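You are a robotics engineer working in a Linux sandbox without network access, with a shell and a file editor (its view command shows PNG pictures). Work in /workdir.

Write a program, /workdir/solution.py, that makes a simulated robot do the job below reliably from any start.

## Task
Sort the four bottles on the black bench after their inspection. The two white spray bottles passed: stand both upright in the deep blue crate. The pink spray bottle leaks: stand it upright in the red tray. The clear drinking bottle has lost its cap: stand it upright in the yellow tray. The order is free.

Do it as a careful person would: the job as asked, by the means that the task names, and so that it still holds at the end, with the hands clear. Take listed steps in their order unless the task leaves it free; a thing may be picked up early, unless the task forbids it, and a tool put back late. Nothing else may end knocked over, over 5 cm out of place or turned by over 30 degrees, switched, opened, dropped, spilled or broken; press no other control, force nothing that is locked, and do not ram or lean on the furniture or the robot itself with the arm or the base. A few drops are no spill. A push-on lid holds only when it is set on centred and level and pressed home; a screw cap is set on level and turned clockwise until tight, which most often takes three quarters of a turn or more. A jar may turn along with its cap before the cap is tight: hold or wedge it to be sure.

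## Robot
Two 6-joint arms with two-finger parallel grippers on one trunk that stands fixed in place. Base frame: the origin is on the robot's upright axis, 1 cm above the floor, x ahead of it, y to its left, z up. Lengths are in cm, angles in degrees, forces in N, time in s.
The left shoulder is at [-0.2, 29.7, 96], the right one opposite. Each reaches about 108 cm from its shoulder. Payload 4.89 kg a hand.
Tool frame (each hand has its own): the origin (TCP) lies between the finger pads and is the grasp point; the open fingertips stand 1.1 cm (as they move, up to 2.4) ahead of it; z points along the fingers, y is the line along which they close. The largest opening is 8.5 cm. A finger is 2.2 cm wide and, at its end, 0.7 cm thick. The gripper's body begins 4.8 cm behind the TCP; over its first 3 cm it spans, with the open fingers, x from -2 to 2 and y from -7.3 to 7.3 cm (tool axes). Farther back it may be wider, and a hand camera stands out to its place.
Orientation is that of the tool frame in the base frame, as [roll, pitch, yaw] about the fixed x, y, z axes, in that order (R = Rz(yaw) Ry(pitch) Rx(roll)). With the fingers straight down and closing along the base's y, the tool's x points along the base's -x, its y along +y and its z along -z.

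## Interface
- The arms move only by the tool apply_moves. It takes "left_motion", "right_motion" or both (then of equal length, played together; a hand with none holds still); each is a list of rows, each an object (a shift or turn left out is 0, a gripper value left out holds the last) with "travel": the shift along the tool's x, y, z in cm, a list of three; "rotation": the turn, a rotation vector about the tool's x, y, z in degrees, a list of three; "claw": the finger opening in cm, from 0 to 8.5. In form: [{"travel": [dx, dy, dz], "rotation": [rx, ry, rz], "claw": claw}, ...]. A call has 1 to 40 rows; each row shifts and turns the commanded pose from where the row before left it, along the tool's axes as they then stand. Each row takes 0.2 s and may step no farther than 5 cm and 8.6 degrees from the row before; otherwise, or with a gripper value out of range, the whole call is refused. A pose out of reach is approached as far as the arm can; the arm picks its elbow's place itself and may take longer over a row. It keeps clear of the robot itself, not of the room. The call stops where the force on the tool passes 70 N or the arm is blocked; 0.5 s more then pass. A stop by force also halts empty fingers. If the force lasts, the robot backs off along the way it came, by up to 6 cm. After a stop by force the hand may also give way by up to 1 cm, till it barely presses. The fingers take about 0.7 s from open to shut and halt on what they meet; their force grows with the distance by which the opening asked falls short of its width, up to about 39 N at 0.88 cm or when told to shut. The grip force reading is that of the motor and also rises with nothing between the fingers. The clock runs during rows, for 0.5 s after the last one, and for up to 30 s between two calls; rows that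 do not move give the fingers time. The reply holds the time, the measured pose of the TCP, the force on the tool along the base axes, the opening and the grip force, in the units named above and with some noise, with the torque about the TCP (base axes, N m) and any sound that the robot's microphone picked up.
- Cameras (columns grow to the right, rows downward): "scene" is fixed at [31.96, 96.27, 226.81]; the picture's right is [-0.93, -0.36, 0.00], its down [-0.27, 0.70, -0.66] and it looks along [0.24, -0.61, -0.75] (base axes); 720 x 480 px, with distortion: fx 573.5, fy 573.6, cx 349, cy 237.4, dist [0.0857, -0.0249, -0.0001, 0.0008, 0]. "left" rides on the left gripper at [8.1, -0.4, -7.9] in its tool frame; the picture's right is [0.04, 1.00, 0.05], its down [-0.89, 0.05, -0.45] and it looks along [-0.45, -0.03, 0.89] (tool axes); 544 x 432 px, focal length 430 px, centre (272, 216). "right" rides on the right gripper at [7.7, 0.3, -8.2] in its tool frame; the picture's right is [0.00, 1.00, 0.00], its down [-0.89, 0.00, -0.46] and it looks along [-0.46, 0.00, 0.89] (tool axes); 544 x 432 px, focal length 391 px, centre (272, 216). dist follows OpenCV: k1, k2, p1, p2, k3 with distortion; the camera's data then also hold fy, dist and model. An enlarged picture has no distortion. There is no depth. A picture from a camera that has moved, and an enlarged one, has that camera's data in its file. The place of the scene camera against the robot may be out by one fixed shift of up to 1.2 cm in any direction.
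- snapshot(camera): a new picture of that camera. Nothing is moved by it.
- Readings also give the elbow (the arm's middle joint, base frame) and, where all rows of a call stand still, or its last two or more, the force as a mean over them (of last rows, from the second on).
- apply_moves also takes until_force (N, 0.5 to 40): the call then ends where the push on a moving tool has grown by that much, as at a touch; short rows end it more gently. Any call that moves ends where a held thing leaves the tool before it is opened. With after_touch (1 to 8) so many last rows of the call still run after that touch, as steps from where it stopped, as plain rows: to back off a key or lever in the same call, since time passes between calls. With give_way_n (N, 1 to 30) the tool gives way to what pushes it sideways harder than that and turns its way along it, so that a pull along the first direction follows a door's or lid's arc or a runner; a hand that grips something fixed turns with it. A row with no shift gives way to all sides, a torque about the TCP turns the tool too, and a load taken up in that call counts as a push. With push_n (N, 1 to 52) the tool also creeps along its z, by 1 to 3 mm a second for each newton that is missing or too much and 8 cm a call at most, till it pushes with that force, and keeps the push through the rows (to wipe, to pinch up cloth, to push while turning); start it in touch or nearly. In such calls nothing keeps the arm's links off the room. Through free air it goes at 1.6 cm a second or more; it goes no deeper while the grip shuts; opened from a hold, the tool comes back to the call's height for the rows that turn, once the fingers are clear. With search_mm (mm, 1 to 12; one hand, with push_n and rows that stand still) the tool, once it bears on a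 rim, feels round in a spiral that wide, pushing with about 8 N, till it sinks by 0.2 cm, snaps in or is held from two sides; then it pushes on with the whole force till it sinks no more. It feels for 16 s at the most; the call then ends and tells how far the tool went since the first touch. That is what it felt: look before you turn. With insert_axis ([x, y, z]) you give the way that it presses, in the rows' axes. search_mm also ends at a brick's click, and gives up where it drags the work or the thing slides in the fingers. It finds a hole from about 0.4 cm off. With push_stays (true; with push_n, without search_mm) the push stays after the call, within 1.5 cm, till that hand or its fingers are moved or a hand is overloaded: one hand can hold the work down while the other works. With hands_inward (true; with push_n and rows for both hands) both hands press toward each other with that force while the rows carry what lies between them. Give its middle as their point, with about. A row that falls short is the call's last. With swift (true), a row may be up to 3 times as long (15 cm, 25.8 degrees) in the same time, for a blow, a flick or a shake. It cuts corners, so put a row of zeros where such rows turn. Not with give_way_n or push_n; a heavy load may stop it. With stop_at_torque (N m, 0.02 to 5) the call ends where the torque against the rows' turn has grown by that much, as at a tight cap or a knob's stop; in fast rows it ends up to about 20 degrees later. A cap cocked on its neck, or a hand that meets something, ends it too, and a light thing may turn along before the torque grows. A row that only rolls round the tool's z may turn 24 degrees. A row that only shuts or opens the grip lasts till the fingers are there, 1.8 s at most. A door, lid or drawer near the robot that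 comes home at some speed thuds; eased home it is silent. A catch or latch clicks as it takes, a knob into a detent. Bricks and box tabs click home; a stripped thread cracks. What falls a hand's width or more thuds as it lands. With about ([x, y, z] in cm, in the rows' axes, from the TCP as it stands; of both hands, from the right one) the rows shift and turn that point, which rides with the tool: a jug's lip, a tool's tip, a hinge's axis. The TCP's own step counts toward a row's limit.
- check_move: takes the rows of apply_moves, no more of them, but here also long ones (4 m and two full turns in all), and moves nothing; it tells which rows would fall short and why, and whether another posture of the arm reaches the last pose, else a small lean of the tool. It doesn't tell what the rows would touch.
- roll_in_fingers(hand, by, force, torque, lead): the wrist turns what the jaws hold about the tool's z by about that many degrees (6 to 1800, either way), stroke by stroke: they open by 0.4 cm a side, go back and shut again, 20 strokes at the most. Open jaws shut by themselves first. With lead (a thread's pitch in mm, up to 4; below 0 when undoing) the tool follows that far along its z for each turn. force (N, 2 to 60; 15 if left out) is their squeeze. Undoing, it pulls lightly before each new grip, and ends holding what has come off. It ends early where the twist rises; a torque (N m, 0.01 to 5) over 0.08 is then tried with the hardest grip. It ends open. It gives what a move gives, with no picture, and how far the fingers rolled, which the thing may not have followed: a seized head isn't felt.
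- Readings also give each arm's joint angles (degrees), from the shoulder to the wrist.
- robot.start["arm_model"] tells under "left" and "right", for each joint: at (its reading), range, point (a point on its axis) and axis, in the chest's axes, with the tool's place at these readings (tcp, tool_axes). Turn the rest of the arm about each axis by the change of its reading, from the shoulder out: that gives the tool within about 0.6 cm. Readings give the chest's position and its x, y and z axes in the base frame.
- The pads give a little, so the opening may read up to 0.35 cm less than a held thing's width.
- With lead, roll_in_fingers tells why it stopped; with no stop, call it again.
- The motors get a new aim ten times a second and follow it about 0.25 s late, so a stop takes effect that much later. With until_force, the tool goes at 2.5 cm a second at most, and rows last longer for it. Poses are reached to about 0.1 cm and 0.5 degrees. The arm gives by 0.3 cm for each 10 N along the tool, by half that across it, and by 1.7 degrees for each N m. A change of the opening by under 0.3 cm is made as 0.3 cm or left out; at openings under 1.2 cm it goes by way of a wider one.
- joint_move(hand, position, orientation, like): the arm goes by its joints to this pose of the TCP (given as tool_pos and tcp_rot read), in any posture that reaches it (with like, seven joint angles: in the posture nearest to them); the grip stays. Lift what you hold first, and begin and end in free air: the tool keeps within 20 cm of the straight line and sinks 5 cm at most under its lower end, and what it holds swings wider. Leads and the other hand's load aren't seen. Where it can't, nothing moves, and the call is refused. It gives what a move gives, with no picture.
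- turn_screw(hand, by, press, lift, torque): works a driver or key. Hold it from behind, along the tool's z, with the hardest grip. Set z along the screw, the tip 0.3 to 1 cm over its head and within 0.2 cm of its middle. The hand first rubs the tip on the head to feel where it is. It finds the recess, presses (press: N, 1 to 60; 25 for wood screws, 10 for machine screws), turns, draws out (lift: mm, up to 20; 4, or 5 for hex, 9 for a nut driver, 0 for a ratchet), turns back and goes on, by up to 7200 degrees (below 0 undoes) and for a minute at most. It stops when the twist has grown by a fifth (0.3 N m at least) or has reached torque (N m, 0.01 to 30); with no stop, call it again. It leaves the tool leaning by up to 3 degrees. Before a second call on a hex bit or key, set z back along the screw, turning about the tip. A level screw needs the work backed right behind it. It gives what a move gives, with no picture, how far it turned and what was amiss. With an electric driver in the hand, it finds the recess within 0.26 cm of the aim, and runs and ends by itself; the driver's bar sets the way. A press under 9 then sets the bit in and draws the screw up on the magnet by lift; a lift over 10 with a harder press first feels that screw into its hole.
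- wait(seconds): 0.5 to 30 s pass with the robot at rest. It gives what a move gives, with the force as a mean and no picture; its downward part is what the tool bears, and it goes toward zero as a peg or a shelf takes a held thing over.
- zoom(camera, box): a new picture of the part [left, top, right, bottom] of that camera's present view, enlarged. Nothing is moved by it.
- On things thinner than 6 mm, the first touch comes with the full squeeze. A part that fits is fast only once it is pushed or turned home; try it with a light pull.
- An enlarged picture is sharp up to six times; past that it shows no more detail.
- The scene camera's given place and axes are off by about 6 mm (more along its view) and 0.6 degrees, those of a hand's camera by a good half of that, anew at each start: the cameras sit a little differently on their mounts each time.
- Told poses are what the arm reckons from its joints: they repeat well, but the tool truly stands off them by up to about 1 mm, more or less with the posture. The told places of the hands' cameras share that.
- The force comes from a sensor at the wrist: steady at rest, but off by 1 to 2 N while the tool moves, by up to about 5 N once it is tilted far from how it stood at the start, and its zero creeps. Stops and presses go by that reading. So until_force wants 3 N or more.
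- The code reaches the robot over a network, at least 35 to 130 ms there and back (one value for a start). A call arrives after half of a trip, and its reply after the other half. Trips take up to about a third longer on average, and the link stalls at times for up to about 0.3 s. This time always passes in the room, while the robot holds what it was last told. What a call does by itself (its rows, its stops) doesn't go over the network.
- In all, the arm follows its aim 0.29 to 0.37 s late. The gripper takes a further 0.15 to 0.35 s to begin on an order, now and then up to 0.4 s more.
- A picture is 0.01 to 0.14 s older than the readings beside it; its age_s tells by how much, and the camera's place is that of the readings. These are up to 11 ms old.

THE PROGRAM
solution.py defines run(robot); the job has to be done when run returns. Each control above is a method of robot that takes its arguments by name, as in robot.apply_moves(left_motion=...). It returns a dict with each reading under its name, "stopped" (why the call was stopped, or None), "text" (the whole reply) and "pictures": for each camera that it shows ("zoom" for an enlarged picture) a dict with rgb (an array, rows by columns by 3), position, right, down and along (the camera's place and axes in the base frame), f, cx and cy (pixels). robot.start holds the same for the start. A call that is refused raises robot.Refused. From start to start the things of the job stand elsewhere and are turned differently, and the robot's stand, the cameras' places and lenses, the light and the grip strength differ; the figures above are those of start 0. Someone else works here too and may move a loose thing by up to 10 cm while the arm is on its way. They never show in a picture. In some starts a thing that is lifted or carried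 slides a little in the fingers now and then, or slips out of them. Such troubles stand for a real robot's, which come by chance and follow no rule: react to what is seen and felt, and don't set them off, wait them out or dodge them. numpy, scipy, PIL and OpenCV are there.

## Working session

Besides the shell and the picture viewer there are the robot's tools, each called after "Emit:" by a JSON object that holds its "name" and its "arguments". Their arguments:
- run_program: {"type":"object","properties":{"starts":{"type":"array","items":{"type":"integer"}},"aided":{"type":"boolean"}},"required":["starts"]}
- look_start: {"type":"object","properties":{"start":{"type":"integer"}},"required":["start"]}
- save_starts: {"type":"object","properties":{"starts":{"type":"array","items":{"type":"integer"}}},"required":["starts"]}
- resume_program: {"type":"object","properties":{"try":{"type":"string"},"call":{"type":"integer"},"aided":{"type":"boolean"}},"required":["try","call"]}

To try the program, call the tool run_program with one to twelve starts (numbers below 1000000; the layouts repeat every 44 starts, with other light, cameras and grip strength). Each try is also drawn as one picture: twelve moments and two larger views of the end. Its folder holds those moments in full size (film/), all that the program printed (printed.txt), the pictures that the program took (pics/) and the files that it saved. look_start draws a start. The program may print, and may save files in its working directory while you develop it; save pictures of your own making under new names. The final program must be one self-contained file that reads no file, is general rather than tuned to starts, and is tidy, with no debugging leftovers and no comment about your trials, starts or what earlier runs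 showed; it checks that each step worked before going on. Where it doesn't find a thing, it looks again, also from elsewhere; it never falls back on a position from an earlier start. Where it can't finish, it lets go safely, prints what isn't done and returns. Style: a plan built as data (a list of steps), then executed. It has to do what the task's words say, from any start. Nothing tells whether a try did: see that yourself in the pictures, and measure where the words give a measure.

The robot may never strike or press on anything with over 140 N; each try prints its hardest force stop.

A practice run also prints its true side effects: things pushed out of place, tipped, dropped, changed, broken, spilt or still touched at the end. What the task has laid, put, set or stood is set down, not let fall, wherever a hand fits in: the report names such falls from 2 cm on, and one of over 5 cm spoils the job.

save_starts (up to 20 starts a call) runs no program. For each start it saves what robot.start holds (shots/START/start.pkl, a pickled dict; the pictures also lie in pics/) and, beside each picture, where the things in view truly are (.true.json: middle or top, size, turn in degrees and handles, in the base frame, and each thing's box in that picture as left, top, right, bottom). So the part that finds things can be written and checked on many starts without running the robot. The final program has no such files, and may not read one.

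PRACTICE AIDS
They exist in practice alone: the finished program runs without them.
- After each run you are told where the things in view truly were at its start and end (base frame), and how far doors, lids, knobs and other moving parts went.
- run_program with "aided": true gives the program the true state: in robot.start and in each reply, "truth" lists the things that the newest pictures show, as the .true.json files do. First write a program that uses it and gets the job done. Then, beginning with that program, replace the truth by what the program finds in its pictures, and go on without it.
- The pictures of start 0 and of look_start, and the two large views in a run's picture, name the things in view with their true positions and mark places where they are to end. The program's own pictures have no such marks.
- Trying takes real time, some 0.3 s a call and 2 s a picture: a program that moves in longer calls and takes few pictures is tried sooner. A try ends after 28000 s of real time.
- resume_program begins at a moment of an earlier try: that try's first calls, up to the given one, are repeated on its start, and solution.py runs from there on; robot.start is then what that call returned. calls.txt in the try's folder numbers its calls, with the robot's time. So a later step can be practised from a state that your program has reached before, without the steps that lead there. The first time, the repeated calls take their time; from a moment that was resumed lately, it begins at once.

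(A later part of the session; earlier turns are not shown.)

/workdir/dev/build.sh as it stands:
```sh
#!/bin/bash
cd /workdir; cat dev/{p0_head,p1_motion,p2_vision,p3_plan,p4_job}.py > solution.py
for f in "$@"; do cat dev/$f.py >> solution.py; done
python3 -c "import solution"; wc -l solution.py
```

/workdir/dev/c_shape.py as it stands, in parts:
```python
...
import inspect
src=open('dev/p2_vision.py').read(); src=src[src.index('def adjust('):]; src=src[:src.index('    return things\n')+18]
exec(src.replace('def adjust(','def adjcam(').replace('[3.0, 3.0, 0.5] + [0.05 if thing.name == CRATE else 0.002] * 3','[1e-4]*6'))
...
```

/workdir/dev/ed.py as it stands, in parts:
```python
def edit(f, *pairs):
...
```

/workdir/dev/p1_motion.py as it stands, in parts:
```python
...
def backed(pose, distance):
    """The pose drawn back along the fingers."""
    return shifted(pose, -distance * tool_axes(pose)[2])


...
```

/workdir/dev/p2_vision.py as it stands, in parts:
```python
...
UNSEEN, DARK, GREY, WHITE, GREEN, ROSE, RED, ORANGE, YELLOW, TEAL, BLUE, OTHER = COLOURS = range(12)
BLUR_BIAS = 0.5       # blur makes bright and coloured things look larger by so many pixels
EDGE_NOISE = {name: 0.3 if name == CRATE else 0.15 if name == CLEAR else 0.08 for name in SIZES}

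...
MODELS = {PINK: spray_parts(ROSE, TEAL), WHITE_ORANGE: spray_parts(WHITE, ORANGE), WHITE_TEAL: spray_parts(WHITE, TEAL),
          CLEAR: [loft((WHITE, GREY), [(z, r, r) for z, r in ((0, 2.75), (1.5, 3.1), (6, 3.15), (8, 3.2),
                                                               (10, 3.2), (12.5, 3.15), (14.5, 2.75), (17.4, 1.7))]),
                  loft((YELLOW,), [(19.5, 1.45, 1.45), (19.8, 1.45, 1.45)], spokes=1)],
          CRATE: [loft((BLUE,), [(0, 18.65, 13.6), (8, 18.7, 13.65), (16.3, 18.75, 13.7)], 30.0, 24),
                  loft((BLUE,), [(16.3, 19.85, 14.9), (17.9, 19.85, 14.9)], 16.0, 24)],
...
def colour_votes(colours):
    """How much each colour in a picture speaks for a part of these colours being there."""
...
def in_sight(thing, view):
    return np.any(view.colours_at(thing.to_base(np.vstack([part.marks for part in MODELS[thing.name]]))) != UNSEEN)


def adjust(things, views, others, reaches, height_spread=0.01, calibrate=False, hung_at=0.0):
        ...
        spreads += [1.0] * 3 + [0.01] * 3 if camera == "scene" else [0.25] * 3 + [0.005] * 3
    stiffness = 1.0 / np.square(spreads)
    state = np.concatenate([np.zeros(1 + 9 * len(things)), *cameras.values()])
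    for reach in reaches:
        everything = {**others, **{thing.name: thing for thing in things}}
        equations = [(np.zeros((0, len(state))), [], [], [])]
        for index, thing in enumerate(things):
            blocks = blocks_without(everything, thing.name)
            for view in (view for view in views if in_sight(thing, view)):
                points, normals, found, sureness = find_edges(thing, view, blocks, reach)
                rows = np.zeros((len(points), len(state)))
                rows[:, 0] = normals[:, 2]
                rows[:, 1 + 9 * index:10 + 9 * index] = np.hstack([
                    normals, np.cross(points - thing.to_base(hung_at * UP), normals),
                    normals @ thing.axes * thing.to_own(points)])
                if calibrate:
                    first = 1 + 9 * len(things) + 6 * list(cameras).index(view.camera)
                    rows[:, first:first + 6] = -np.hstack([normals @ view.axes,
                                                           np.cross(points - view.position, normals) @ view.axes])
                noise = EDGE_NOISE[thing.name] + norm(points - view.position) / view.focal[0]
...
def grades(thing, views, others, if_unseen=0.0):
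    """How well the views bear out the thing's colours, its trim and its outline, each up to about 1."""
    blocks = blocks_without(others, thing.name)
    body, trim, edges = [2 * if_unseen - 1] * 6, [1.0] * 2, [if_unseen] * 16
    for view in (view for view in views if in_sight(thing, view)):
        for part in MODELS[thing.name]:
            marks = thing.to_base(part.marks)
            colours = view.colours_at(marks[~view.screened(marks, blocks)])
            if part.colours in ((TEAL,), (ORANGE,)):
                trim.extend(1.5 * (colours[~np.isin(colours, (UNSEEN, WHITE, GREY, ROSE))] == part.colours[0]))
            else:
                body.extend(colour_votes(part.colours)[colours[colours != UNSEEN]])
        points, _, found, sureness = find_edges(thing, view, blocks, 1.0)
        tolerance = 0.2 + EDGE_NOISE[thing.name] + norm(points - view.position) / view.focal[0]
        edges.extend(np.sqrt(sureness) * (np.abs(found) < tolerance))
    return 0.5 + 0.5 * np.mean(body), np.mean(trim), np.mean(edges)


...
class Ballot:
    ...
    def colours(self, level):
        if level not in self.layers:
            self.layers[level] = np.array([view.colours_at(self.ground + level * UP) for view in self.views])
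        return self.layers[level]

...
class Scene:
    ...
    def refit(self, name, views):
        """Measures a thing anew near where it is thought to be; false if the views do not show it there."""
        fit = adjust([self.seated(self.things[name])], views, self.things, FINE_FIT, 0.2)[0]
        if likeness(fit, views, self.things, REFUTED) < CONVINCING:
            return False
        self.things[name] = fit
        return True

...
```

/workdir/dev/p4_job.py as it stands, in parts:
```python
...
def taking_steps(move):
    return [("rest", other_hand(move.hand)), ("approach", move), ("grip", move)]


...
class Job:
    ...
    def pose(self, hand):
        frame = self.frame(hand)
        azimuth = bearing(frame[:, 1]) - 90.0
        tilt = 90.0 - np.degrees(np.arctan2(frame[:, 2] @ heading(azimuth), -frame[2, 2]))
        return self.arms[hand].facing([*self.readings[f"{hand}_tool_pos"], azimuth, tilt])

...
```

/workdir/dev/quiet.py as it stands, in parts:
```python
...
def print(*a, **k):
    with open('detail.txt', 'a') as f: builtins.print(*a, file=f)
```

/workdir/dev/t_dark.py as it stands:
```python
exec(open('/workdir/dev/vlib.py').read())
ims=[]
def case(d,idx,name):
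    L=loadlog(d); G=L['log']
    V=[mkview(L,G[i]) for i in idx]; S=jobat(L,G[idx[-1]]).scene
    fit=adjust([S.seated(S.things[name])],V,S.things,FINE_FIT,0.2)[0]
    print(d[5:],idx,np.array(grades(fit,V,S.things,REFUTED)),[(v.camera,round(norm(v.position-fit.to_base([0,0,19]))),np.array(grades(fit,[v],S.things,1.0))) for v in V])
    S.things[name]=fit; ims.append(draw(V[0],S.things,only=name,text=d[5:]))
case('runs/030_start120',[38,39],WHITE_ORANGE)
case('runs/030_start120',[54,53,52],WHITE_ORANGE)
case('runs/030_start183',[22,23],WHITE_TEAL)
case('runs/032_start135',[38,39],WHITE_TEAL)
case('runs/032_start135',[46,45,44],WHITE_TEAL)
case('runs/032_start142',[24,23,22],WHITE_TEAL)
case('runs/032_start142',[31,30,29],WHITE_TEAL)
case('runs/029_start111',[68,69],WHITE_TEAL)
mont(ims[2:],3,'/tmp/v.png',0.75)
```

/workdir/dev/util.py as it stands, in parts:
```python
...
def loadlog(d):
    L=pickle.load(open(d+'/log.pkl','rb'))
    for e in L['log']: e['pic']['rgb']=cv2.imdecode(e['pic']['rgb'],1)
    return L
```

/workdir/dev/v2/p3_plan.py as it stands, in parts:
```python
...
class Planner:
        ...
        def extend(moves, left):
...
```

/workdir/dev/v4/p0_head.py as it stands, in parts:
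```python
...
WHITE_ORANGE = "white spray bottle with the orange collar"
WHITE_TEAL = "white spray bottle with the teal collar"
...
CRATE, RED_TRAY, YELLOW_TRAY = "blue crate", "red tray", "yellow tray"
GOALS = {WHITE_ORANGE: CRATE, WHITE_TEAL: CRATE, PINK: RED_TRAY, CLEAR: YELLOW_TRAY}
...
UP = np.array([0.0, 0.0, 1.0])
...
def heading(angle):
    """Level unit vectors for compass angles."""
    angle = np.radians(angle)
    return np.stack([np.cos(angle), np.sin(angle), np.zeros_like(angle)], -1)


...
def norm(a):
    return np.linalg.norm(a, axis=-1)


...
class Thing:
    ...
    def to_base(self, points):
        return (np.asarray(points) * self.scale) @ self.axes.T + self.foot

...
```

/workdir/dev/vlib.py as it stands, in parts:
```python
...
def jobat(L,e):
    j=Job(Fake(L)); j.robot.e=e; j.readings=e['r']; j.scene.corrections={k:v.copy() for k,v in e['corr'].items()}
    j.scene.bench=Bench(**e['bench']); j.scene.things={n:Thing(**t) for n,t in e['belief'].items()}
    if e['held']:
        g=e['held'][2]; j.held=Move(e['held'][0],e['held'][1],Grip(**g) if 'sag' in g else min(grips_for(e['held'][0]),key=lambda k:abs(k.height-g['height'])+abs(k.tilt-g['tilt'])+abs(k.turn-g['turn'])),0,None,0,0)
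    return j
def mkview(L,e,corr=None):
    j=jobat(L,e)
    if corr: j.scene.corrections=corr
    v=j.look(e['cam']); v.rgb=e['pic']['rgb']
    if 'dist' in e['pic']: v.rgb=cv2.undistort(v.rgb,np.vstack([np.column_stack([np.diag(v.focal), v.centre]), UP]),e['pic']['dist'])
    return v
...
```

View /tmp/v.png

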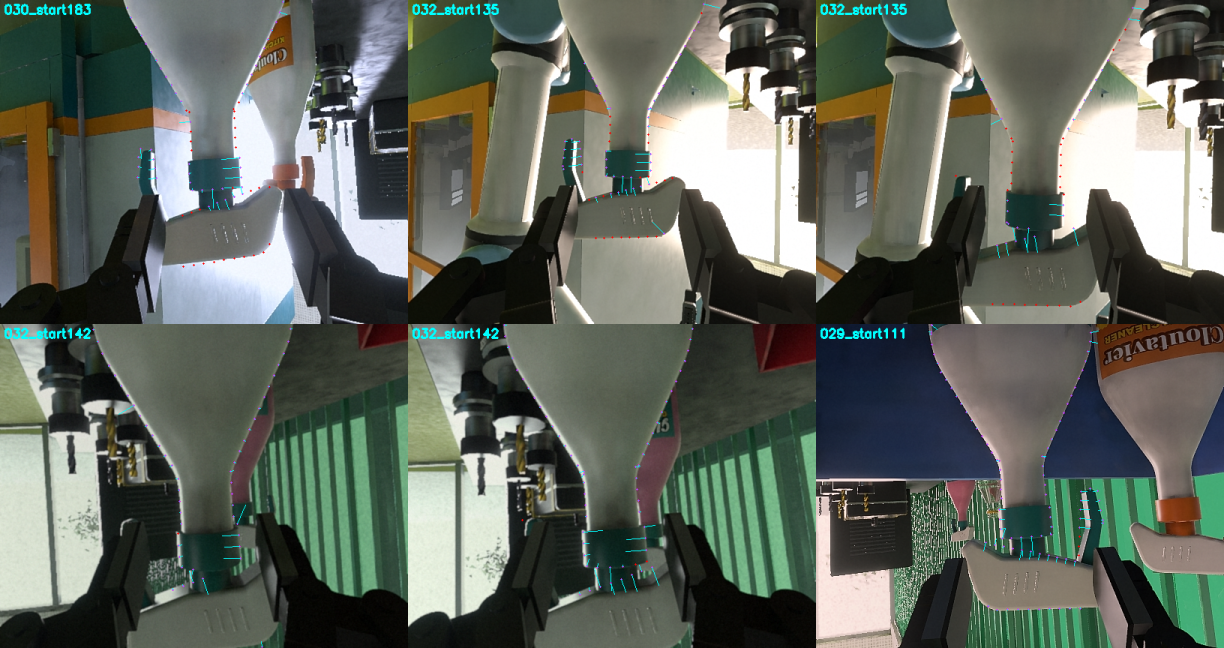

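```bash
cd /workdir; mkdir -p dev/v5; cp dev/p?_*.py dev/v5/; cat > dev/t_shift.py <<'E'
exec(open('/workdir/dev/vlib.py').read())
rng=np.random.default_rng(1); C=Counter()
for d in sys.argv[1:]:
    L=loadlog(d); G=L['log']
    for i,e in enumerate(G):
        if e['tag'] not in('approach','confirm') or e['cam']!='scene': continue
        j=jobat(L,e); S=j.scene; h=G[i-1]['cam']
        name=min([k for k in GOALS if k in S.things],key=lambda k:norm(S.things[k].to_base([0,0,19])-backed(j.pose(h),-10)[:3]))
        if GOALS[name]!=CRATE: continue
        V=[mkview(L,k) for k in G[i-1:i+1]]
        C['true ok' if S.refit(name,V) else 'true refused']+=1; t=S.things[name]
        for k in range(8):
            S.things[name]=replace(t,foot=t.foot+rng.uniform(2,10)*heading(rng.uniform(0,360)))
            ok=S.refit(name,V); err=norm(S.things[name].foot-t.foot)
            C['noticed' if not ok else 'followed' if err<0.7 else 'WRONG']+=1
            if ok and err>=0.7: print(round(err,1),end=' ')
print(dict(C))
E
python3 dev/t_shift.py runs/032_* runs/030_start120 runs/029_start111
cat > /tmp/e.py <<'E'
exec(open('/workdir/dev/ed.py').read())
edit('p2_vision.py','''    for view in (view for view in views if in_sight(thing, view)):
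        for part in MODELS[thing.name]:
''','''    for view in (view for view in views if in_sight(thing, view)):
        shaded = thing.name in (WHITE_ORANGE, WHITE_TEAL) and norm(view.position - thing.to_base(19 * UP)) < HAND_SHADE
        for part in MODELS[thing.name]:
''','''                body.extend(colour_votes(part.colours)[colours[colours != UNSEEN]])
''','''                colours[(colours == DARK) & shaded] = GREY
                body.extend(colour_votes(part.colours)[colours[colours != UNSEEN]])
''','''EDGE_NOISE = {''','''HAND_SHADE = 25.0     # this near to a hand's camera, a white bottle may look dark
EDGE_NOISE = {''')
E
python3 /tmp/e.py; python3 dev/t_shift.py runs/032_* runs/030_start120 runs/029_start111; python3 dev/t_dark.py | cut -c1-45
```

```text
0.8 1.2 0.7 0.9 {'true ok': 84, 'noticed': 584, 'followed': 148, 'WRONG': 4, 'true refused': 8}
0.8 1.2 0.7 0.9 {'true ok': 92, 'noticed': 573, 'followed': 159, 'WRONG': 4}
030_start120 [38, 39] [0.74 1.44 0.73] [('lef
030_start120 [54, 53, 52] [0.71 1.45 0.74] [(
030_start183 [22, 23] [0.66 1.4  0.44] [('lef
032_start135 [38, 39] [0.56 1.   0.51] [('lef
032_start135 [46, 45, 44] [0.6  1.17 0.45] [(
032_start142 [24, 23, 22] [0.76 1.11 0.72] [(
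032_start142 [31, 30, 29] [0.76 1.11 0.74] [(
029_start111 [68, 69] [0.65 1.44 0.77] [('lef
```

```bash
cd /workdir; grep -c HAND_SHADE dev/p2_vision.py; dev/build.sh; awk 'length>120' solution.py | wc -l; grep -nE "open\(|pickle|truth|imwrite|\.save|import |TODO|debug|trial|practice|runs/|start[0-9]" solution.py; grep -n "print(" solution.py; python3 -m pyflakes solution.py 2>&1 | head; grep -n "#" solution.py | cut -c1-170; md5sum solution.py
```

```text
2
1878 solution.py
0
11:from collections import Counter
12:from dataclasses import dataclass, field, replace
13:from itertools import chain, islice, product
15:import cv2
16:import numpy as np
17:from scipy.sparse import csr_matrix
18:from scipy.sparse.csgraph import dijkstra
19:from scipy.spatial import cKDTree
20:from scipy.spatial.transform import Rotation
1521:                print(f"Setback in step '{action}': {trouble}")
1871:        print(f"Cannot go on: {error!r}")
1876:        print(f"Not done: the {name} does not stand in the {GOALS[name]}.")
1878:        print("All four bottles stand where they belong.")
python3.13: No module named pyflakes
32:# Nominal length, width and height; the fit to the pictures scales them.
117:# ---------------------------------------------------------------- arms and paths
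122:WRIST_SPHERES = 9     # so many of the hand's spheres come before those of the fingers
229:# The robot's mast, head and mounting plate, and the limit of the free floor on its right.
311:    wanted: float = 5.0   # the room that a path keeps where it can
312:    climb: float = 0.0    # by how much each cm of height makes a path dearer
324:            distances[:, :4] *= 5.0       # the shoulder hardly moves, so it needs little room
417:# ---------------------------------------------------------------- pictures and shape models
421:BLUR_BIAS = 0.5       # blur makes bright and coloured things look larger by so many pixels
422:HAND_SHADE = 25.0     # this near to a hand's camera, a white bottle may look dark
425:# How far the place (cm) and the turn (radians) of a thing may be out.
430:# Colour, range of hue, least saturation; later rows win.
819:    bare: np.ndarray      # places with bare top all round
838:REFUTED, CONVINCING, BEYOND_DOUBT = 0.3, 0.5, 0.75      # degrees of likeness
849:        self.strayed = {}     # things that are no longer where they were, as last known
850:        self.false_alarms = Counter()     # how often each thing was missed and then found in its place
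965:# ---------------------------------------------------------------- planning
968:PAD_AHEAD = 0.7       # the middle of the shut pads lies this far ahead of the TCP
969:STAND_OFF = 10.0      # the hand comes in, and leaves, straight over this distance
970:LIFT = 4.5            # a bottle is carried this high over bench and rims, and higher by its sag
971:HOIST = 24.0          # a fallen bottle that is hoisted ends this high
973:STOP_RISK = 0.4       # a move to the bare bench risks less than one over a rim
974:MAX_FAILURES = 5      # a hand and grip that has failed so often is not tried again
977:# Places in the crate, as parts of its usable half length and half width, and its ends and corners among them.
986:    turn: float           # from the nozzle's line to the hand's azimuth
989:    sag: float            # how much lower the bottle may hang once it has slid in the fingers
1023:# A spray bottle is safest held by its neck from the side, with collar and head above nearly level fingers.
1024:# Where that is out of reach it is held by the flat sides of its head.
1033:# The fingertips, set on top of a bottle that lies out of the grips' reach, drag it along.
1100:    berths: list          # boxes round the places where things have strayed
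1101:    failures: list        # moves that did not work out
1394:# ---------------------------------------------------------------- the plan as steps
1396:# Poses for the survey: angle outward and distance from the arm's base, height, tilt and turn.
1403:SURVEY_OFFSETS = (0, -9, 5, -4, 2)    # each further survey looks from other angles
1406:LANDING_SLACK = 4.2   # a bottle that lands higher than this has met a rim
1407:DRAG_DEPTH = 0.55     # with the arm's give, so much past the touch presses with some 25 N
1408:HARMLESS_LEAN = 2.5   # a bottle that is let go with no more lean than this hardly rocks
1459:# ---------------------------------------------------------------- execution
1469:        self.views = []       # pictures gathered for the next survey or search
1473:        self.held = None      # the move whose bottle is in a hand
1474:        self.hitches = 0      # setbacks since it was taken
1526:    # Moving and looking
1680:    # The steps
1870:    except Exception as error:    # whatever went wrong, the hands have to end empty and clear
e150641f88479f5c2a4ce81a9ade5c9c  solution.py
```

Emit:
{"name": "run_program", "arguments": {"starts": [34,35,36,37,38,39,40,41,42,43]}}

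```text
start 34: the program ran to its end; ended at 298 s after 139 calls; force stops 0; side effects: none; picture: runs/033_start34/film.png
truly, at the start (base frame, cm): spray bottle middle [65.5, -46.6, 111.3], turned 37.0 degrees; parts tray middle [78.0, -22.4, 100.5], turned 31.0 degrees; spray bottle middle [74.6, -6.9, 111.3], turned 76.0 degrees; grey tote middle [66.7, 37.2, 106.5], turned -1.0 degrees; spray bottle middle [56.4, -4.0, 111.3], turned -133.0 degrees; water bottle middle [91.9, 10.1, 108.4], turned -27.0 degrees; parts tray middle [48.5, 10.9, 100.5], turned -7.0 degrees; third spray bottle trigger middle [58.9, -1.4, 120.3], turned to -0.0 degrees (shut 0.0, open 20.0); tool holder middle [49.6, -38.4, 105.4], turned -91.0 degrees
truly, at the end (base frame, cm): spray bottle middle [77.7, -22.6, 111.7], turned 54.0 degrees; parts tray middle [78.0, -22.4, 100.5], turned 31.0 degrees; spray bottle middle [59.0, 30.1, 111.7], turned 16.0 degrees; grey tote middle [66.7, 37.2, 106.5], turned -1.0 degrees; spray bottle middle [71.7, 36.8, 111.7], turned -106.0 degrees; water bottle middle [50.6, 10.7, 108.8], turned -12.0 degrees; parts tray middle [48.5, 10.9, 100.5], turned -7.0 degrees; second spray bottle trigger middle [55.5, 29.1, 120.7], turned to -0.0 degrees (shut 0.0, open 20.0)
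truly, parts that move: third spray bottle trigger turns from 0 (shut) to 20 (open) degrees: -0 at the start, -0 to -0 on the way, -0 at the end; spray bottle trigger turns from 0 (shut) to 20 (open) degrees: -0 at the start, -0 to -0 on the way, -0 at the end; second spray bottle trigger turns from 0 (shut) to 20 (open) degrees: -0 at the start, -0 to -0 on the way, -0 at the end
All four bottles stand where they belong.

start 35: the program ran to its end; ended at 406 s after 174 calls; force stops 0; side effects: none; picture: runs/033_start35/film.png
truly, at the start (base frame, cm): spray bottle middle [57.4, -31.8, 110.5], turned -79.0 degrees; parts tray middle [65.3, -54.7, 99.8], turned 8.0 degrees; spray bottle middle [71.5, 4.1, 110.5], turned 95.0 degrees; grey tote middle [77.3, 30.2, 106.4], turned -21.0 degrees; spray bottle middle [45.7, -26.4, 110.5], turned 83.0 degrees; water bottle middle [94.3, -27.5, 107.7], turned -146.0 degrees; parts tray middle [56.7, 4.3, 99.8], turned 4.0 degrees; third spray bottle trigger middle [45.2, -30.0, 119.6], turned to -0.0 degrees (shut 0.0, open 20.0); spray bottle trigger middle [56.7, -28.2, 119.6], turned to -0.0 degrees (shut 0.0, open 20.0); second spray bottle trigger middle [71.9, 0.4, 119.6], turned to -0.0 degrees (shut 0.0, open 20.0)
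truly, at the end (base frame, cm): spray bottle middle [62.7, -54.3, 110.9], turned -120.0 degrees; parts tray middle [65.3, -54.7, 99.8], turned 8.0 degrees; spray bottle middle [77.5, 30.0, 111.0], turned 45.0 degrees; grey tote middle [77.3, 30.2, 106.4], turned -21.0 degrees; spray bottle middle [81.5, 20.0, 111.0], turned 15.0 degrees; water bottle middle [54.5, 4.5, 108.1], turned -71.0 degrees; parts tray middle [56.7, 4.3, 99.8], turned 4.0 degrees; spray bottle trigger middle [64.6, -51.1, 120.0], turned to -0.0 degrees (shut 0.0, open 20.0)
truly, parts that move: third spray bottle trigger turns from 0 (shut) to 20 (open) degrees: -0 at the start, -0 to -0 on the way, -0 at the end; spray bottle trigger turns from 0 (shut) to 20 (open) degrees: -0 at the start, -0 to -0 on the way, -0 at the end; second spray bottle trigger turns from 0 (shut) to 20 (open) degrees: -0 at the start, -0 to -0 on the way, -0 at the end
Setback in step 'approach': the white spray bottle with the teal collar is not where it should be
All four bottles stand where they belong.

start 36: the program ran to its end; ended at 602 s after 274 calls; force stops 0; side effects: none; picture: runs/033_start36/film.png
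truly, at the start (base frame, cm): spray bottle middle [62.9, -16.7, 111.3], turned 77.0 degrees; parts tray middle [87.9, -55.6, 100.6], turned -164.0 degrees; spray bottle middle [49.2, -21.6, 111.3], turned -77.0 degrees; grey tote middle [92.5, 32.4, 107.1], turned -72.0 degrees; spray bottle middle [69.5, -28.4, 111.3], turned -111.0 degrees; water bottle middle [85.0, -2.8, 108.5], turned -104.0 degrees; parts tray middle [57.8, 19.3, 100.6], turned 146.0 degrees; second spray bottle trigger middle [48.4, -18.1, 120.3], turned to -0.0 degrees (shut 0.0, open 20.0); spray bottle trigger middle [62.1, -20.3, 120.3], turned to -0.0 degrees (shut 0.0, open 20.0); third spray bottle trigger middle [70.8, -25.0, 120.3], turned to -0.0 degrees (shut 0.0, open 20.0)
truly, at the end (base frame, cm): spray bottle middle [86.1, -56.3, 111.7], turned 150.0 degrees; parts tray middle [87.9, -55.6, 100.6], turned -164.0 degrees; spray bottle middle [95.5, 45.8, 111.7], turned -80.0 degrees; grey tote middle [92.5, 32.4, 107.1], turned -72.0 degrees; spray bottle middle [80.4, 40.7, 111.7], turned -65.0 degrees; water bottle middle [59.6, 18.3, 108.9], turned -103.0 degrees; parts tray middle [57.7, 19.4, 100.6], turned 146.0 degrees
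truly, parts that move: second spray bottle trigger turns from 0 (shut) to 20 (open) degrees: -0 at the start, -0 to -0 on the way, -0 at the end; spray bottle trigger turns from 0 (shut) to 20 (open) degrees: -0 at the start, -0 to -0 on the way, -0 at the end; third spray bottle trigger turns from 0 (shut) to 20 (open) degrees: -0 at the start, -0 to -0 on the way, -0 at the end
Setback in step 'lift': the white spray bottle with the orange collar slipped out of the fingers
Setback in step 'swing': the pink spray bottle slipped out of the fingers
All four bottles stand where they belong.

start 37: the program ran to its end; ended at 395 s after 180 calls; force stops 0; side effects: none; picture: runs/033_start37/film.png
truly, at the start (base frame, cm): spray bottle middle [52.7, -22.4, 111.6], turned 44.0 degrees; parts tray middle [54.8, 1.0, 100.8], turned 31.0 degrees; spray bottle middle [82.0, -15.5, 111.6], turned -17.0 degrees; grey tote middle [73.2, 32.2, 107.1], turned 1.0 degrees; spray bottle middle [62.9, -41.7, 111.6], turned 160.0 degrees; water bottle middle [68.8, -22.1, 108.7], turned 117.0 degrees; parts tray middle [94.6, -42.3, 100.8], turned 35.0 degrees; spray bottle trigger middle [50.1, -25.0, 120.6], turned to -0.0 degrees (shut 0.0, open 20.0); third spray bottle trigger middle [66.3, -42.9, 120.6], turned to -0.0 degrees (shut 0.0, open 20.0); tool holder middle [48.8, -46.7, 105.7], turned -115.0 degrees
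truly, at the end (base frame, cm): spray bottle middle [54.5, 0.9, 112.0], turned 30.0 degrees; parts tray middle [54.8, 1.0, 100.8], turned 31.0 degrees; spray bottle middle [72.9, 32.5, 112.0], turned -121.0 degrees; grey tote middle [73.2, 32.2, 107.1], turned 1.0 degrees; spray bottle middle [80.0, 25.9, 112.0], turned -150.0 degrees; water bottle middle [94.5, -42.3, 109.1], turned 88.0 degrees; parts tray middle [94.6, -42.3, 100.8], turned 35.0 degrees
truly, parts that move: spray bottle trigger turns from 0 (shut) to 20 (open) degrees: -0 at the start, -0 to -0 on the way, -0 at the end; third spray bottle trigger turns from 0 (shut) to 20 (open) degrees: -0 at the start, -0 to -0 on the way, -0 at the end; second spray bottle trigger turns from 0 (shut) to 20 (open) degrees: -0 at the start, -0 to -0 on the way, -0 at the end
All four bottles stand where they belong.

start 38: the program ran to its end; ended at 348 s after 160 calls; force stops 0; side effects: none; picture: runs/033_start38/film.png
truly, at the start (base frame, cm): spray bottle middle [49.5, -11.8, 111.0], turned 102.0 degrees; parts tray middle [70.5, -2.9, 100.3], turned 179.0 degrees; spray bottle middle [78.0, -34.2, 111.0], turned 130.0 degrees; grey tote middle [84.6, 21.0, 105.9], turned -12.0 degrees; spray bottle middle [76.4, -21.7, 111.0], turned -168.0 degrees; water bottle middle [96.1, -1.7, 108.2], turned -17.0 degrees; parts tray middle [84.6, -61.9, 100.3], turned -119.0 degrees; spray bottle trigger middle [50.2, -15.4, 120.0], turned to -0.0 degrees (shut 0.0, open 20.0)
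truly, at the end (base frame, cm): spray bottle middle [70.6, -3.1, 111.4], turned 151.0 degrees; parts tray middle [70.5, -2.9, 100.3], turned 179.0 degrees; spray bottle middle [77.4, 17.0, 111.4], turned 16.0 degrees; grey tote middle [84.6, 21.0, 105.9], turned -12.0 degrees; spray bottle middle [90.3, 19.9, 111.4], turned -135.0 degrees; water bottle middle [83.5, -63.6, 108.6], turned -62.0 degrees; parts tray middle [84.6, -61.9, 100.3], turned -119.0 degrees
truly, parts that move: spray bottle trigger turns from 0 (shut) to 20 (open) degrees: -0 at the start, -0 to -0 on the way, -0 at the end; second spray bottle trigger turns from 0 (shut) to 20 (open) degrees: -0 at the start, -0 to -0 on the way, -0 at the end; third spray bottle trigger turns from 0 (shut) to 20 (open) degrees: -0 at the start, -0 to -0 on the way, -0 at the end
All four bottles stand where they belong.

start 39: the program ran to its end; ended at 432 s after 195 calls; force stops 0; side effects: none; picture: runs/033_start39/film.png
truly, at the start (base frame, cm): spray bottle middle [58.3, -0.9, 111.6], turned -15.0 degrees; parts tray middle [84.0, 6.8, 100.8], turned -125.0 degrees; spray bottle middle [68.5, -36.4, 111.6], turned 45.0 degrees; grey tote middle [89.1, 38.5, 107.5], turned -17.0 degrees; spray bottle middle [81.8, -18.4, 111.6], turned 78.0 degrees; water bottle middle [102.1, -24.9, 108.7], turned -91.0 degrees; parts tray middle [95.9, -46.3, 100.8], turned 131.0 degrees; spray bottle trigger middle [54.8, 0.0, 120.6], turned to -0.0 degrees (shut 0.0, open 20.0); second spray bottle trigger middle [66.0, -39.0, 120.6], turned to -0.0 degrees (shut 0.0, open 20.0)
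truly, at the end (base frame, cm): spray bottle middle [84.0, 6.6, 112.0], turned 95.0 degrees; parts tray middle [84.0, 6.8, 100.8], turned -125.0 degrees; spray bottle middle [86.3, 32.0, 112.0], turned 73.0 degrees; grey tote middle [89.1, 38.5, 107.5], turned -17.0 degrees; spray bottle middle [83.9, 44.6, 112.0], turned 139.0 degrees; water bottle middle [95.7, -46.4, 109.1], turned -121.0 degrees; parts tray middle [95.9, -46.3, 100.8], turned 131.0 degrees
truly, parts that move: spray bottle trigger turns from 0 (shut) to 20 (open) degrees: -0 at the start, -0 to -0 on the way, -0 at the end; second spray bottle trigger turns from 0 (shut) to 20 (open) degrees: -0 at the start, -0 to -0 on the way, -0 at the end; third spray bottle trigger turns from 0 (shut) to 20 (open) degrees: -0 at the start, -0 to -0 on the way, -0 at the end
Setback in step 'approach': the pink spray bottle is not where it should be
Setback in step 'set_down': the white spray bottle with the orange collar did not land at the height of its place
All four bottles stand where they belong.

start 40: the program ran to its end; ended at 482 s after 221 calls; force stops 0; side effects: none; picture: runs/033_start40/film.png
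truly, at the start (base frame, cm): spray bottle middle [45.5, -14.7, 110.6], turned 118.0 degrees; parts tray middle [67.6, -3.8, 99.9], turned 90.0 degrees; spray bottle middle [66.7, -54.9, 110.6], turned 29.0 degrees; grey tote middle [81.1, 28.3, 105.6], turned -2.0 degrees; spray bottle middle [51.3, -34.9, 110.6], turned -145.0 degrees; water bottle middle [100.2, 5.9, 107.8], turned -129.0 degrees; parts tray middle [82.6, -29.6, 99.9], turned -12.0 degrees; spray bottle trigger middle [47.2, -17.9, 119.7], turned to -0.0 degrees (shut 0.0, open 20.0); third spray bottle trigger middle [54.3, -32.8, 119.7], turned to -0.0 degrees (shut 0.0, open 20.0)
truly, at the end (base frame, cm): spray bottle middle [67.6, -4.0, 111.0], turned 89.0 degrees; parts tray middle [67.6, -3.8, 99.9], turned 90.0 degrees; spray bottle middle [66.7, -54.9, 110.6], turned 29.0 degrees; grey tote middle [81.1, 28.3, 105.6], turned -2.0 degrees; spray bottle middle [92.8, 28.6, 111.0], turned -121.0 degrees; water bottle middle [80.6, -29.4, 108.2], turned 169.0 degrees; parts tray middle [82.6, -29.6, 99.9], turned -12.0 degrees; second spray bottle trigger middle [63.5, -56.6, 119.7], turned to -0.0 degrees (shut 0.0, open 20.0)
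truly, parts that move: spray bottle trigger turns from 0 (shut) to 20 (open) degrees: -0 at the start, -0 to -0 on the way, -0 at the end; third spray bottle trigger turns from 0 (shut) to 20 (open) degrees: -0 at the start, -0 to -0 on the way, -0 at the end; second spray bottle trigger turns from 0 (shut) to 20 (open) degrees: -0 at the start, -0 to -0 on the way, -0 at the end
Setback in step 'carry': the white spray bottle with the teal collar did not stay in place
Setback in step 'lift': the clear drinking bottle slipped out of the fingers
Not done: the white spray bottle with the orange collar does not stand in the blue crate.

start 41: the program ran to its end; ended at 463 s after 219 calls; force stops 0; side effects: none; picture: runs/033_start41/film.png
truly, at the start (base frame, cm): spray bottle middle [52.7, -11.8, 111.6], turned 126.0 degrees; parts tray middle [94.5, -37.4, 100.9], turned 68.0 degrees; spray bottle middle [47.8, 5.5, 111.6], turned -79.0 degrees; grey tote middle [84.7, 43.6, 107.0], turned 167.0 degrees; spray bottle middle [64.5, -30.0, 111.6], turned 13.0 degrees; water bottle middle [97.6, 3.8, 108.8], turned 103.0 degrees; parts tray middle [64.0, 7.9, 100.9], turned 103.0 degrees; second spray bottle trigger middle [47.1, 9.1, 120.7], turned to -0.0 degrees (shut 0.0, open 20.0); spray bottle trigger middle [54.9, -14.8, 120.7], turned to -0.0 degrees (shut 0.0, open 20.0); third spray bottle trigger middle [60.9, -30.8, 120.7], turned to -0.0 degrees (shut 0.0, open 20.0)
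truly, at the end (base frame, cm): spray bottle middle [95.2, -35.7, 112.0], turned 148.0 degrees; parts tray middle [94.5, -37.4, 100.9], turned 68.0 degrees; spray bottle middle [90.1, 35.0, 112.0], turned -132.0 degrees; grey tote middle [84.7, 43.6, 107.0], turned 167.0 degrees; spray bottle middle [84.7, 43.5, 112.0], turned -137.0 degrees; water bottle middle [63.5, 9.9, 109.2], turned 74.0 degrees; parts tray middle [64.0, 7.9, 100.9], turned 103.0 degrees
truly, parts that move: second spray bottle trigger turns from 0 (shut) to 20 (open) degrees: -0 at the start, -0 to -0 on the way, -0 at the end; spray bottle trigger turns from 0 (shut) to 20 (open) degrees: -0 at the start, -0 to -0 on the way, -0 at the end; third spray bottle trigger turns from 0 (shut) to 20 (open) degrees: -0 at the start, -0 to -0 on the way, -0 at the end
All four bottles stand where they belong.

start 42: the program ran to its end; ended at 397 s after 178 calls; force stops 0; side effects: none; picture: runs/033_start42/film.png
truly, at the start (base frame, cm): spray bottle middle [89.5, 11.9, 111.2], turned -41.0 degrees; parts tray middle [83.7, -44.3, 100.5], turned 173.0 degrees; spray bottle middle [65.7, -17.4, 111.2], turned -32.0 degrees; grey tote middle [92.9, 37.2, 106.1], turned -10.0 degrees; spray bottle middle [62.2, -26.9, 111.2], turned 150.0 degrees; water bottle middle [89.5, -2.3, 108.4], turned 34.0 degrees; parts tray middle [58.3, 18.9, 100.5], turned 4.0 degrees; second spray bottle trigger middle [62.6, -15.4, 120.3], turned to -0.0 degrees (shut 0.0, open 20.0); third spray bottle trigger middle [65.3, -28.8, 120.3], turned to -0.0 degrees (shut 0.0, open 20.0)
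truly, at the end (base frame, cm): spray bottle middle [83.5, -44.1, 111.6], turned -29.0 degrees; parts tray middle [83.8, -44.3, 100.5], turned 173.0 degrees; spray bottle middle [91.4, 31.4, 111.6], turned -92.0 degrees; grey tote middle [92.9, 37.2, 106.1], turned -10.0 degrees; spray bottle middle [87.5, 44.1, 111.6], turned 133.0 degrees; water bottle middle [60.1, 18.9, 108.8], turned 48.0 degrees; parts tray middle [58.3, 18.9, 100.5], turned 4.0 degrees
truly, parts that move: second spray bottle trigger turns from 0 (shut) to 20 (open) degrees: -0 at the start, -0 to -0 on the way, -0 at the end; third spray bottle trigger turns from 0 (shut) to 20 (open) degrees: -0 at the start, -0 to -0 on the way, -0 at the end; spray bottle trigger turns from 0 (shut) to 20 (open) degrees: -0 at the start, -0 to -0 on the way, -0 at the end
All four bottles stand where they belong.

start 43: the program ran to its end; ended at 353 s after 161 calls; force stops 0; side effects: none; picture: runs/033_start43/film.png
truly, at the start (base frame, cm): spray bottle middle [49.7, -25.5, 112.1], turned -90.0 degrees; parts tray middle [59.8, 15.6, 101.3], turned 171.0 degrees; spray bottle middle [48.8, -1.6, 112.1], turned 106.0 degrees; grey tote middle [82.8, 47.8, 108.2], turned -1.0 degrees; spray bottle middle [63.9, -12.7, 112.1], turned -127.0 degrees; water bottle middle [79.1, 2.4, 109.2], turned -7.0 degrees; parts tray middle [90.3, -13.0, 101.3], turned 3.0 degrees; second spray bottle trigger middle [49.8, -5.2, 121.1], turned to -0.0 degrees (shut 0.0, open 20.0); spray bottle trigger middle [49.7, -21.8, 121.1], turned to -0.0 degrees (shut 0.0, open 20.0); third spray bottle trigger middle [66.2, -9.8, 121.1], turned to -0.0 degrees (shut 0.0, open 20.0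)
truly, at the end (base frame, cm): spray bottle middle [59.3, 15.4, 112.5], turned -10.0 degrees; parts tray middle [59.8, 15.6, 101.3], turned 171.0 degrees; spray bottle middle [75.4, 54.9, 112.5], turned 170.0 degrees; grey tote middle [82.8, 47.8, 108.2], turned -1.0 degrees; spray bottle middle [82.0, 40.3, 112.5], turned -124.0 degrees; water bottle middle [90.0, -12.9, 109.6], turned -22.0 degrees; parts tray middle [90.3, -13.0, 101.3], turned 3.0 degrees
truly, parts that move: second spray bottle trigger turns from 0 (shut) to 20 (open) degrees: -0 at the start, -0 to -0 on the way, -0 at the end; spray bottle trigger turns from 0 (shut) to 20 (open) degrees: -0 at the start, -0 to -0 on the way, -0 at the end; third spray bottle trigger turns from 0 (shut) to 20 (open) degrees: -0 at the start, -0 to -0 on the way, -0 at the end
Setback in step 'lift': the clear drinking bottle slipped out of the fingers
All four bottles stand where they belong.
```

View /workdir/runs/033_start40/film.png

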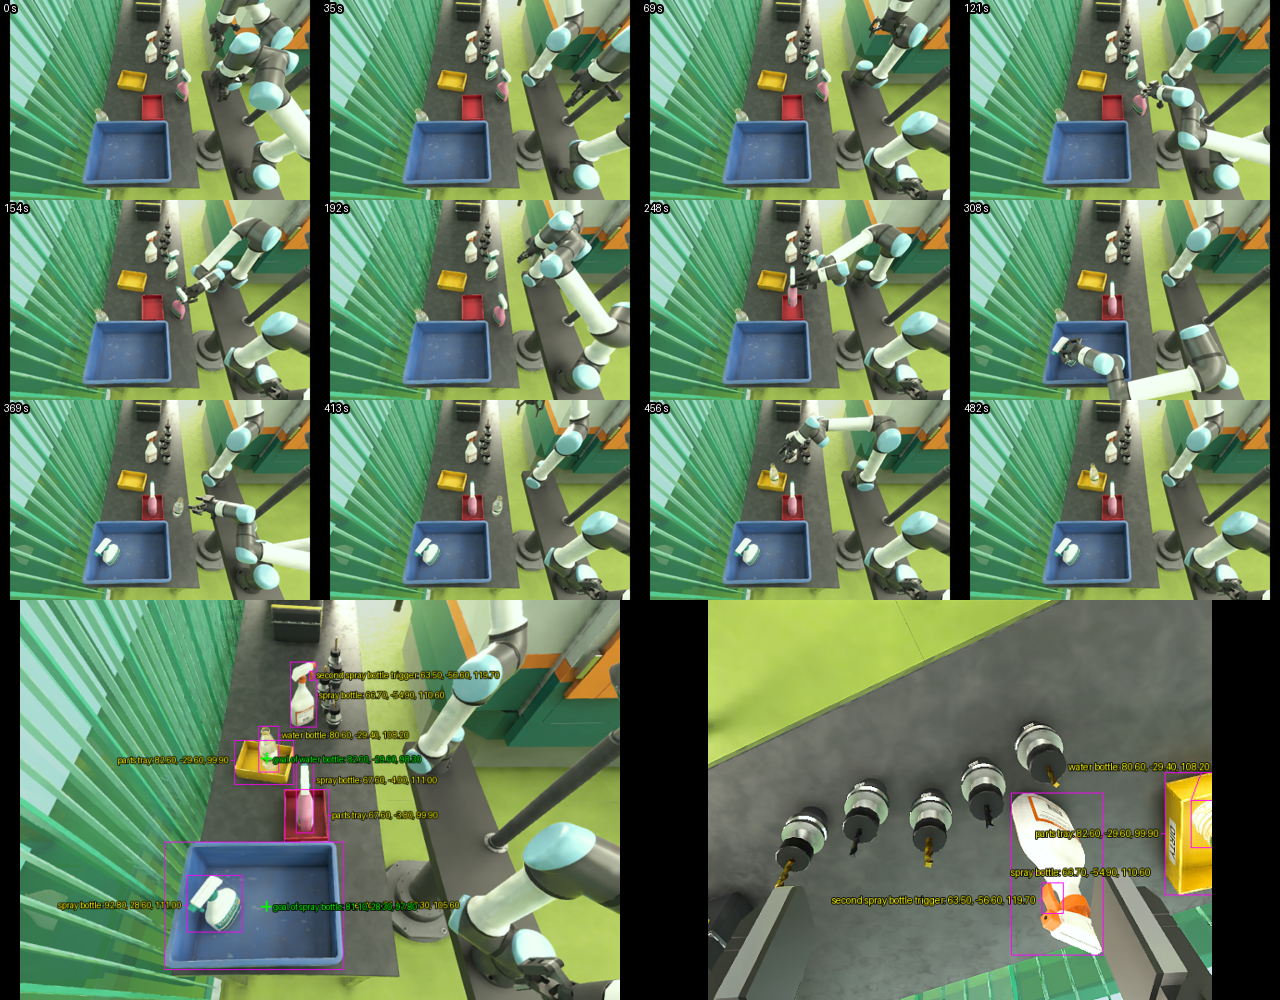

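```bash
cd /workdir; mkdir -p dev/v6; cp dev/p?_*.py solution.py dev/v6/; dev/build.sh hook
```

```text
1930 solution.py
```

Emit:
{"name": "run_program", "arguments": {"starts": [40,39,36,84]}}

```text
start 40: the program ran to its end; ended at 520 s after 238 calls; force stops 0; side effects: none; picture: runs/034_start40/film.png
truly, at the start (base frame, cm): spray bottle middle [45.5, -14.7, 110.6], turned 118.0 degrees; parts tray middle [67.6, -3.8, 99.9], turned 90.0 degrees; spray bottle middle [66.7, -54.9, 110.6], turned 29.0 degrees; grey tote middle [81.1, 28.3, 105.6], turned -2.0 degrees; spray bottle middle [51.3, -34.9, 110.6], turned -145.0 degrees; water bottle middle [100.2, 5.9, 107.8], turned -129.0 degrees; parts tray middle [82.6, -29.6, 99.9], turned -12.0 degrees; spray bottle trigger middle [47.2, -17.9, 119.7], turned to -0.0 degrees (shut 0.0, open 20.0); third spray bottle trigger middle [54.3, -32.8, 119.7], turned to -0.0 degrees (shut 0.0, open 20.0)
truly, at the end (base frame, cm): spray bottle middle [67.2, -4.1, 111.0], turned 86.0 degrees; parts tray middle [67.6, -3.8, 99.9], turned 90.0 degrees; spray bottle middle [66.7, -54.9, 110.6], turned 29.0 degrees; grey tote middle [81.1, 28.3, 105.6], turned -2.0 degrees; spray bottle middle [93.4, 28.3, 111.0], turned -124.0 degrees; water bottle middle [84.2, -29.9, 108.2], turned 150.0 degrees; parts tray middle [82.6, -29.6, 99.9], turned -12.0 degrees; second spray bottle trigger middle [63.5, -56.6, 119.7], turned to -0.0 degrees (shut 0.0, open 20.0)
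truly, parts that move: spray bottle trigger turns from 0 (shut) to 20 (open) degrees: -0 at the start, -0 to -0 on the way, -0 at the end; third spray bottle trigger turns from 0 (shut) to 20 (open) degrees: -0 at the start, -0 to -0 on the way, -0 at the end; second spray bottle trigger turns from 0 (shut) to 20 (open) degrees: -0 at the start, -0 to -0 on the way, -0 at the end
Setback in step 'carry': the white spray bottle with the teal collar did not stay in place
Setback in step 'carry': the clear drinking bottle slipped out of the fingers
Setback in step 'carry': the clear drinking bottle slipped out of the fingers
Setback in step 'carry': the clear drinking bottle slipped out of the fingers
Not done: the white spray bottle with the orange collar does not stand in the blue crate.

start 39: the program ran to its end; ended at 378 s after 171 calls; force stops 0; side effects: none; picture: runs/034_start39/film.png
truly, at the start (base frame, cm): spray bottle middle [58.3, -0.9, 111.6], turned -15.0 degrees; parts tray middle [84.0, 6.8, 100.8], turned -125.0 degrees; spray bottle middle [68.5, -36.4, 111.6], turned 45.0 degrees; grey tote middle [89.1, 38.5, 107.5], turned -17.0 degrees; spray bottle middle [81.8, -18.4, 111.6], turned 78.0 degrees; water bottle middle [102.1, -24.9, 108.7], turned -91.0 degrees; parts tray middle [95.9, -46.3, 100.8], turned 131.0 degrees; spray bottle trigger middle [54.8, 0.0, 120.6], turned to -0.0 degrees (shut 0.0, open 20.0); second spray bottle trigger middle [66.0, -39.0, 120.6], turned to -0.0 degrees (shut 0.0, open 20.0)
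truly, at the end (base frame, cm): spray bottle middle [83.8, 6.6, 112.0], turned 91.0 degrees; parts tray middle [84.0, 6.8, 100.8], turned -125.0 degrees; spray bottle middle [86.6, 32.3, 112.0], turned 62.0 degrees; grey tote middle [89.1, 38.5, 107.5], turned -17.0 degrees; spray bottle middle [84.3, 45.3, 112.0], turned 135.0 degrees; water bottle middle [95.5, -46.1, 109.1], turned -121.0 degrees; parts tray middle [95.9, -46.3, 100.8], turned 131.0 degrees
truly, parts that move: spray bottle trigger turns from 0 (shut) to 20 (open) degrees: -0 at the start, -0 to -0 on the way, -0 at the end; second spray bottle trigger turns from 0 (shut) to 20 (open) degrees: -0 at the start, -0 to -0 on the way, -0 at the end; third spray bottle trigger turns from 0 (shut) to 20 (open) degrees: -0 at the start, -0 to -0 on the way, -0 at the end
Setback in step 'approach': the pink spray bottle is not where it should be
Setback in step 'carry': the white spray bottle with the orange collar slipped out of the fingers
All four bottles stand where they belong.

start 36: the program ran to its end; ended at 426 s after 186 calls; force stops 0; side effects: none; picture: runs/034_start36/film.png
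truly, at the start (base frame, cm): spray bottle middle [62.9, -16.7, 111.3], turned 77.0 degrees; parts tray middle [87.9, -55.6, 100.6], turned -164.0 degrees; spray bottle middle [49.2, -21.6, 111.3], turned -77.0 degrees; grey tote middle [92.5, 32.4, 107.1], turned -72.0 degrees; spray bottle middle [69.5, -28.4, 111.3], turned -111.0 degrees; water bottle middle [85.0, -2.8, 108.5], turned -104.0 degrees; parts tray middle [57.8, 19.3, 100.6], turned 146.0 degrees; second spray bottle trigger middle [48.4, -18.1, 120.3], turned to -0.0 degrees (shut 0.0, open 20.0); spray bottle trigger middle [62.1, -20.3, 120.3], turned to -0.0 degrees (shut 0.0, open 20.0); third spray bottle trigger middle [70.8, -25.0, 120.3], turned to -0.0 degrees (shut 0.0, open 20.0)
truly, at the end (base frame, cm): spray bottle middle [86.1, -56.4, 111.7], turned 145.0 degrees; parts tray middle [87.9, -55.6, 100.6], turned -164.0 degrees; spray bottle middle [95.4, 45.4, 111.7], turned 111.0 degrees; grey tote middle [92.5, 32.4, 107.1], turned -72.0 degrees; spray bottle middle [81.3, 40.9, 111.7], turned -77.0 degrees; water bottle middle [59.4, 18.0, 108.9], turned -104.0 degrees; parts tray middle [57.8, 19.3, 100.6], turned 146.0 degrees
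truly, parts that move: second spray bottle trigger turns from 0 (shut) to 20 (open) degrees: -0 at the start, -0 to -0 on the way, -0 at the end; spray bottle trigger turns from 0 (shut) to 20 (open) degrees: -0 at the start, -0 to -0 on the way, -0 at the end; third spray bottle trigger turns from 0 (shut) to 20 (open) degrees: -0 at the start, -0 to -0 on the way, -0 at the end
Setback in step 'approach': the white spray bottle with the orange collar is not where it should be
All four bottles stand where they belong.

start 84: the program ran to its end; ended at 718 s after 352 calls; force stops 0; side effects: none; picture: runs/034_start84/film.png
truly, at the start (base frame, cm): spray bottle middle [45.5, -14.7, 110.6], turned 118.0 degrees; parts tray middle [67.6, -3.8, 99.9], turned 90.0 degrees; spray bottle middle [66.7, -54.9, 110.6], turned 29.0 degrees; grey tote middle [81.1, 28.3, 105.6], turned -2.0 degrees; spray bottle middle [51.3, -34.9, 110.6], turned -145.0 degrees; water bottle middle [100.2, 5.9, 107.8], turned -129.0 degrees; parts tray middle [82.6, -29.6, 99.9], turned -12.0 degrees; spray bottle trigger middle [47.2, -17.9, 119.7], turned to -0.0 degrees (shut 0.0, open 20.0); third spray bottle trigger middle [54.3, -32.8, 119.7], turned to -0.0 degrees (shut 0.0, open 20.0); second spray bottle trigger middle [63.5, -56.6, 119.7], turned to -0.0 degrees (shut 0.0, open 20.0)
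truly, at the end (base frame, cm): spray bottle middle [67.5, -4.1, 111.0], turned 89.0 degrees; parts tray middle [67.6, -3.8, 99.9], turned 90.0 degrees; spray bottle middle [80.5, 28.0, 111.0], turned 58.0 degrees; grey tote middle [81.1, 28.3, 105.6], turned -2.0 degrees; spray bottle middle [92.4, 28.6, 111.0], turned -121.0 degrees; water bottle middle [80.5, -29.1, 108.2], turned -121.0 degrees; parts tray middle [82.6, -29.6, 99.9], turned -12.0 degrees
truly, parts that move: spray bottle trigger turns from 0 (shut) to 20 (open) degrees: -0 at the start, -0 to -0 on the way, -0 at the end; third spray bottle trigger turns from 0 (shut) to 20 (open) degrees: -0 at the start, -0 to -0 on the way, -0 at the end; second spray bottle trigger turns from 0 (shut) to 20 (open) degrees: -0 at the start, -0 to -0 on the way, -0 at the end
Setback in step 'carry': the clear drinking bottle slipped out of the fingers
Setback in step 'carry': the white spray bottle with the orange collar slipped out of the fingers
Setback in step 'carry': the white spray bottle with the orange collar slipped out of the fingers
Setback in step 'swing': the white spray bottle with the orange collar slipped out of the fingers
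Setback in step 'swing': the white spray bottle with the orange collar slipped out of the fingers
All four bottles stand where they belong.
```

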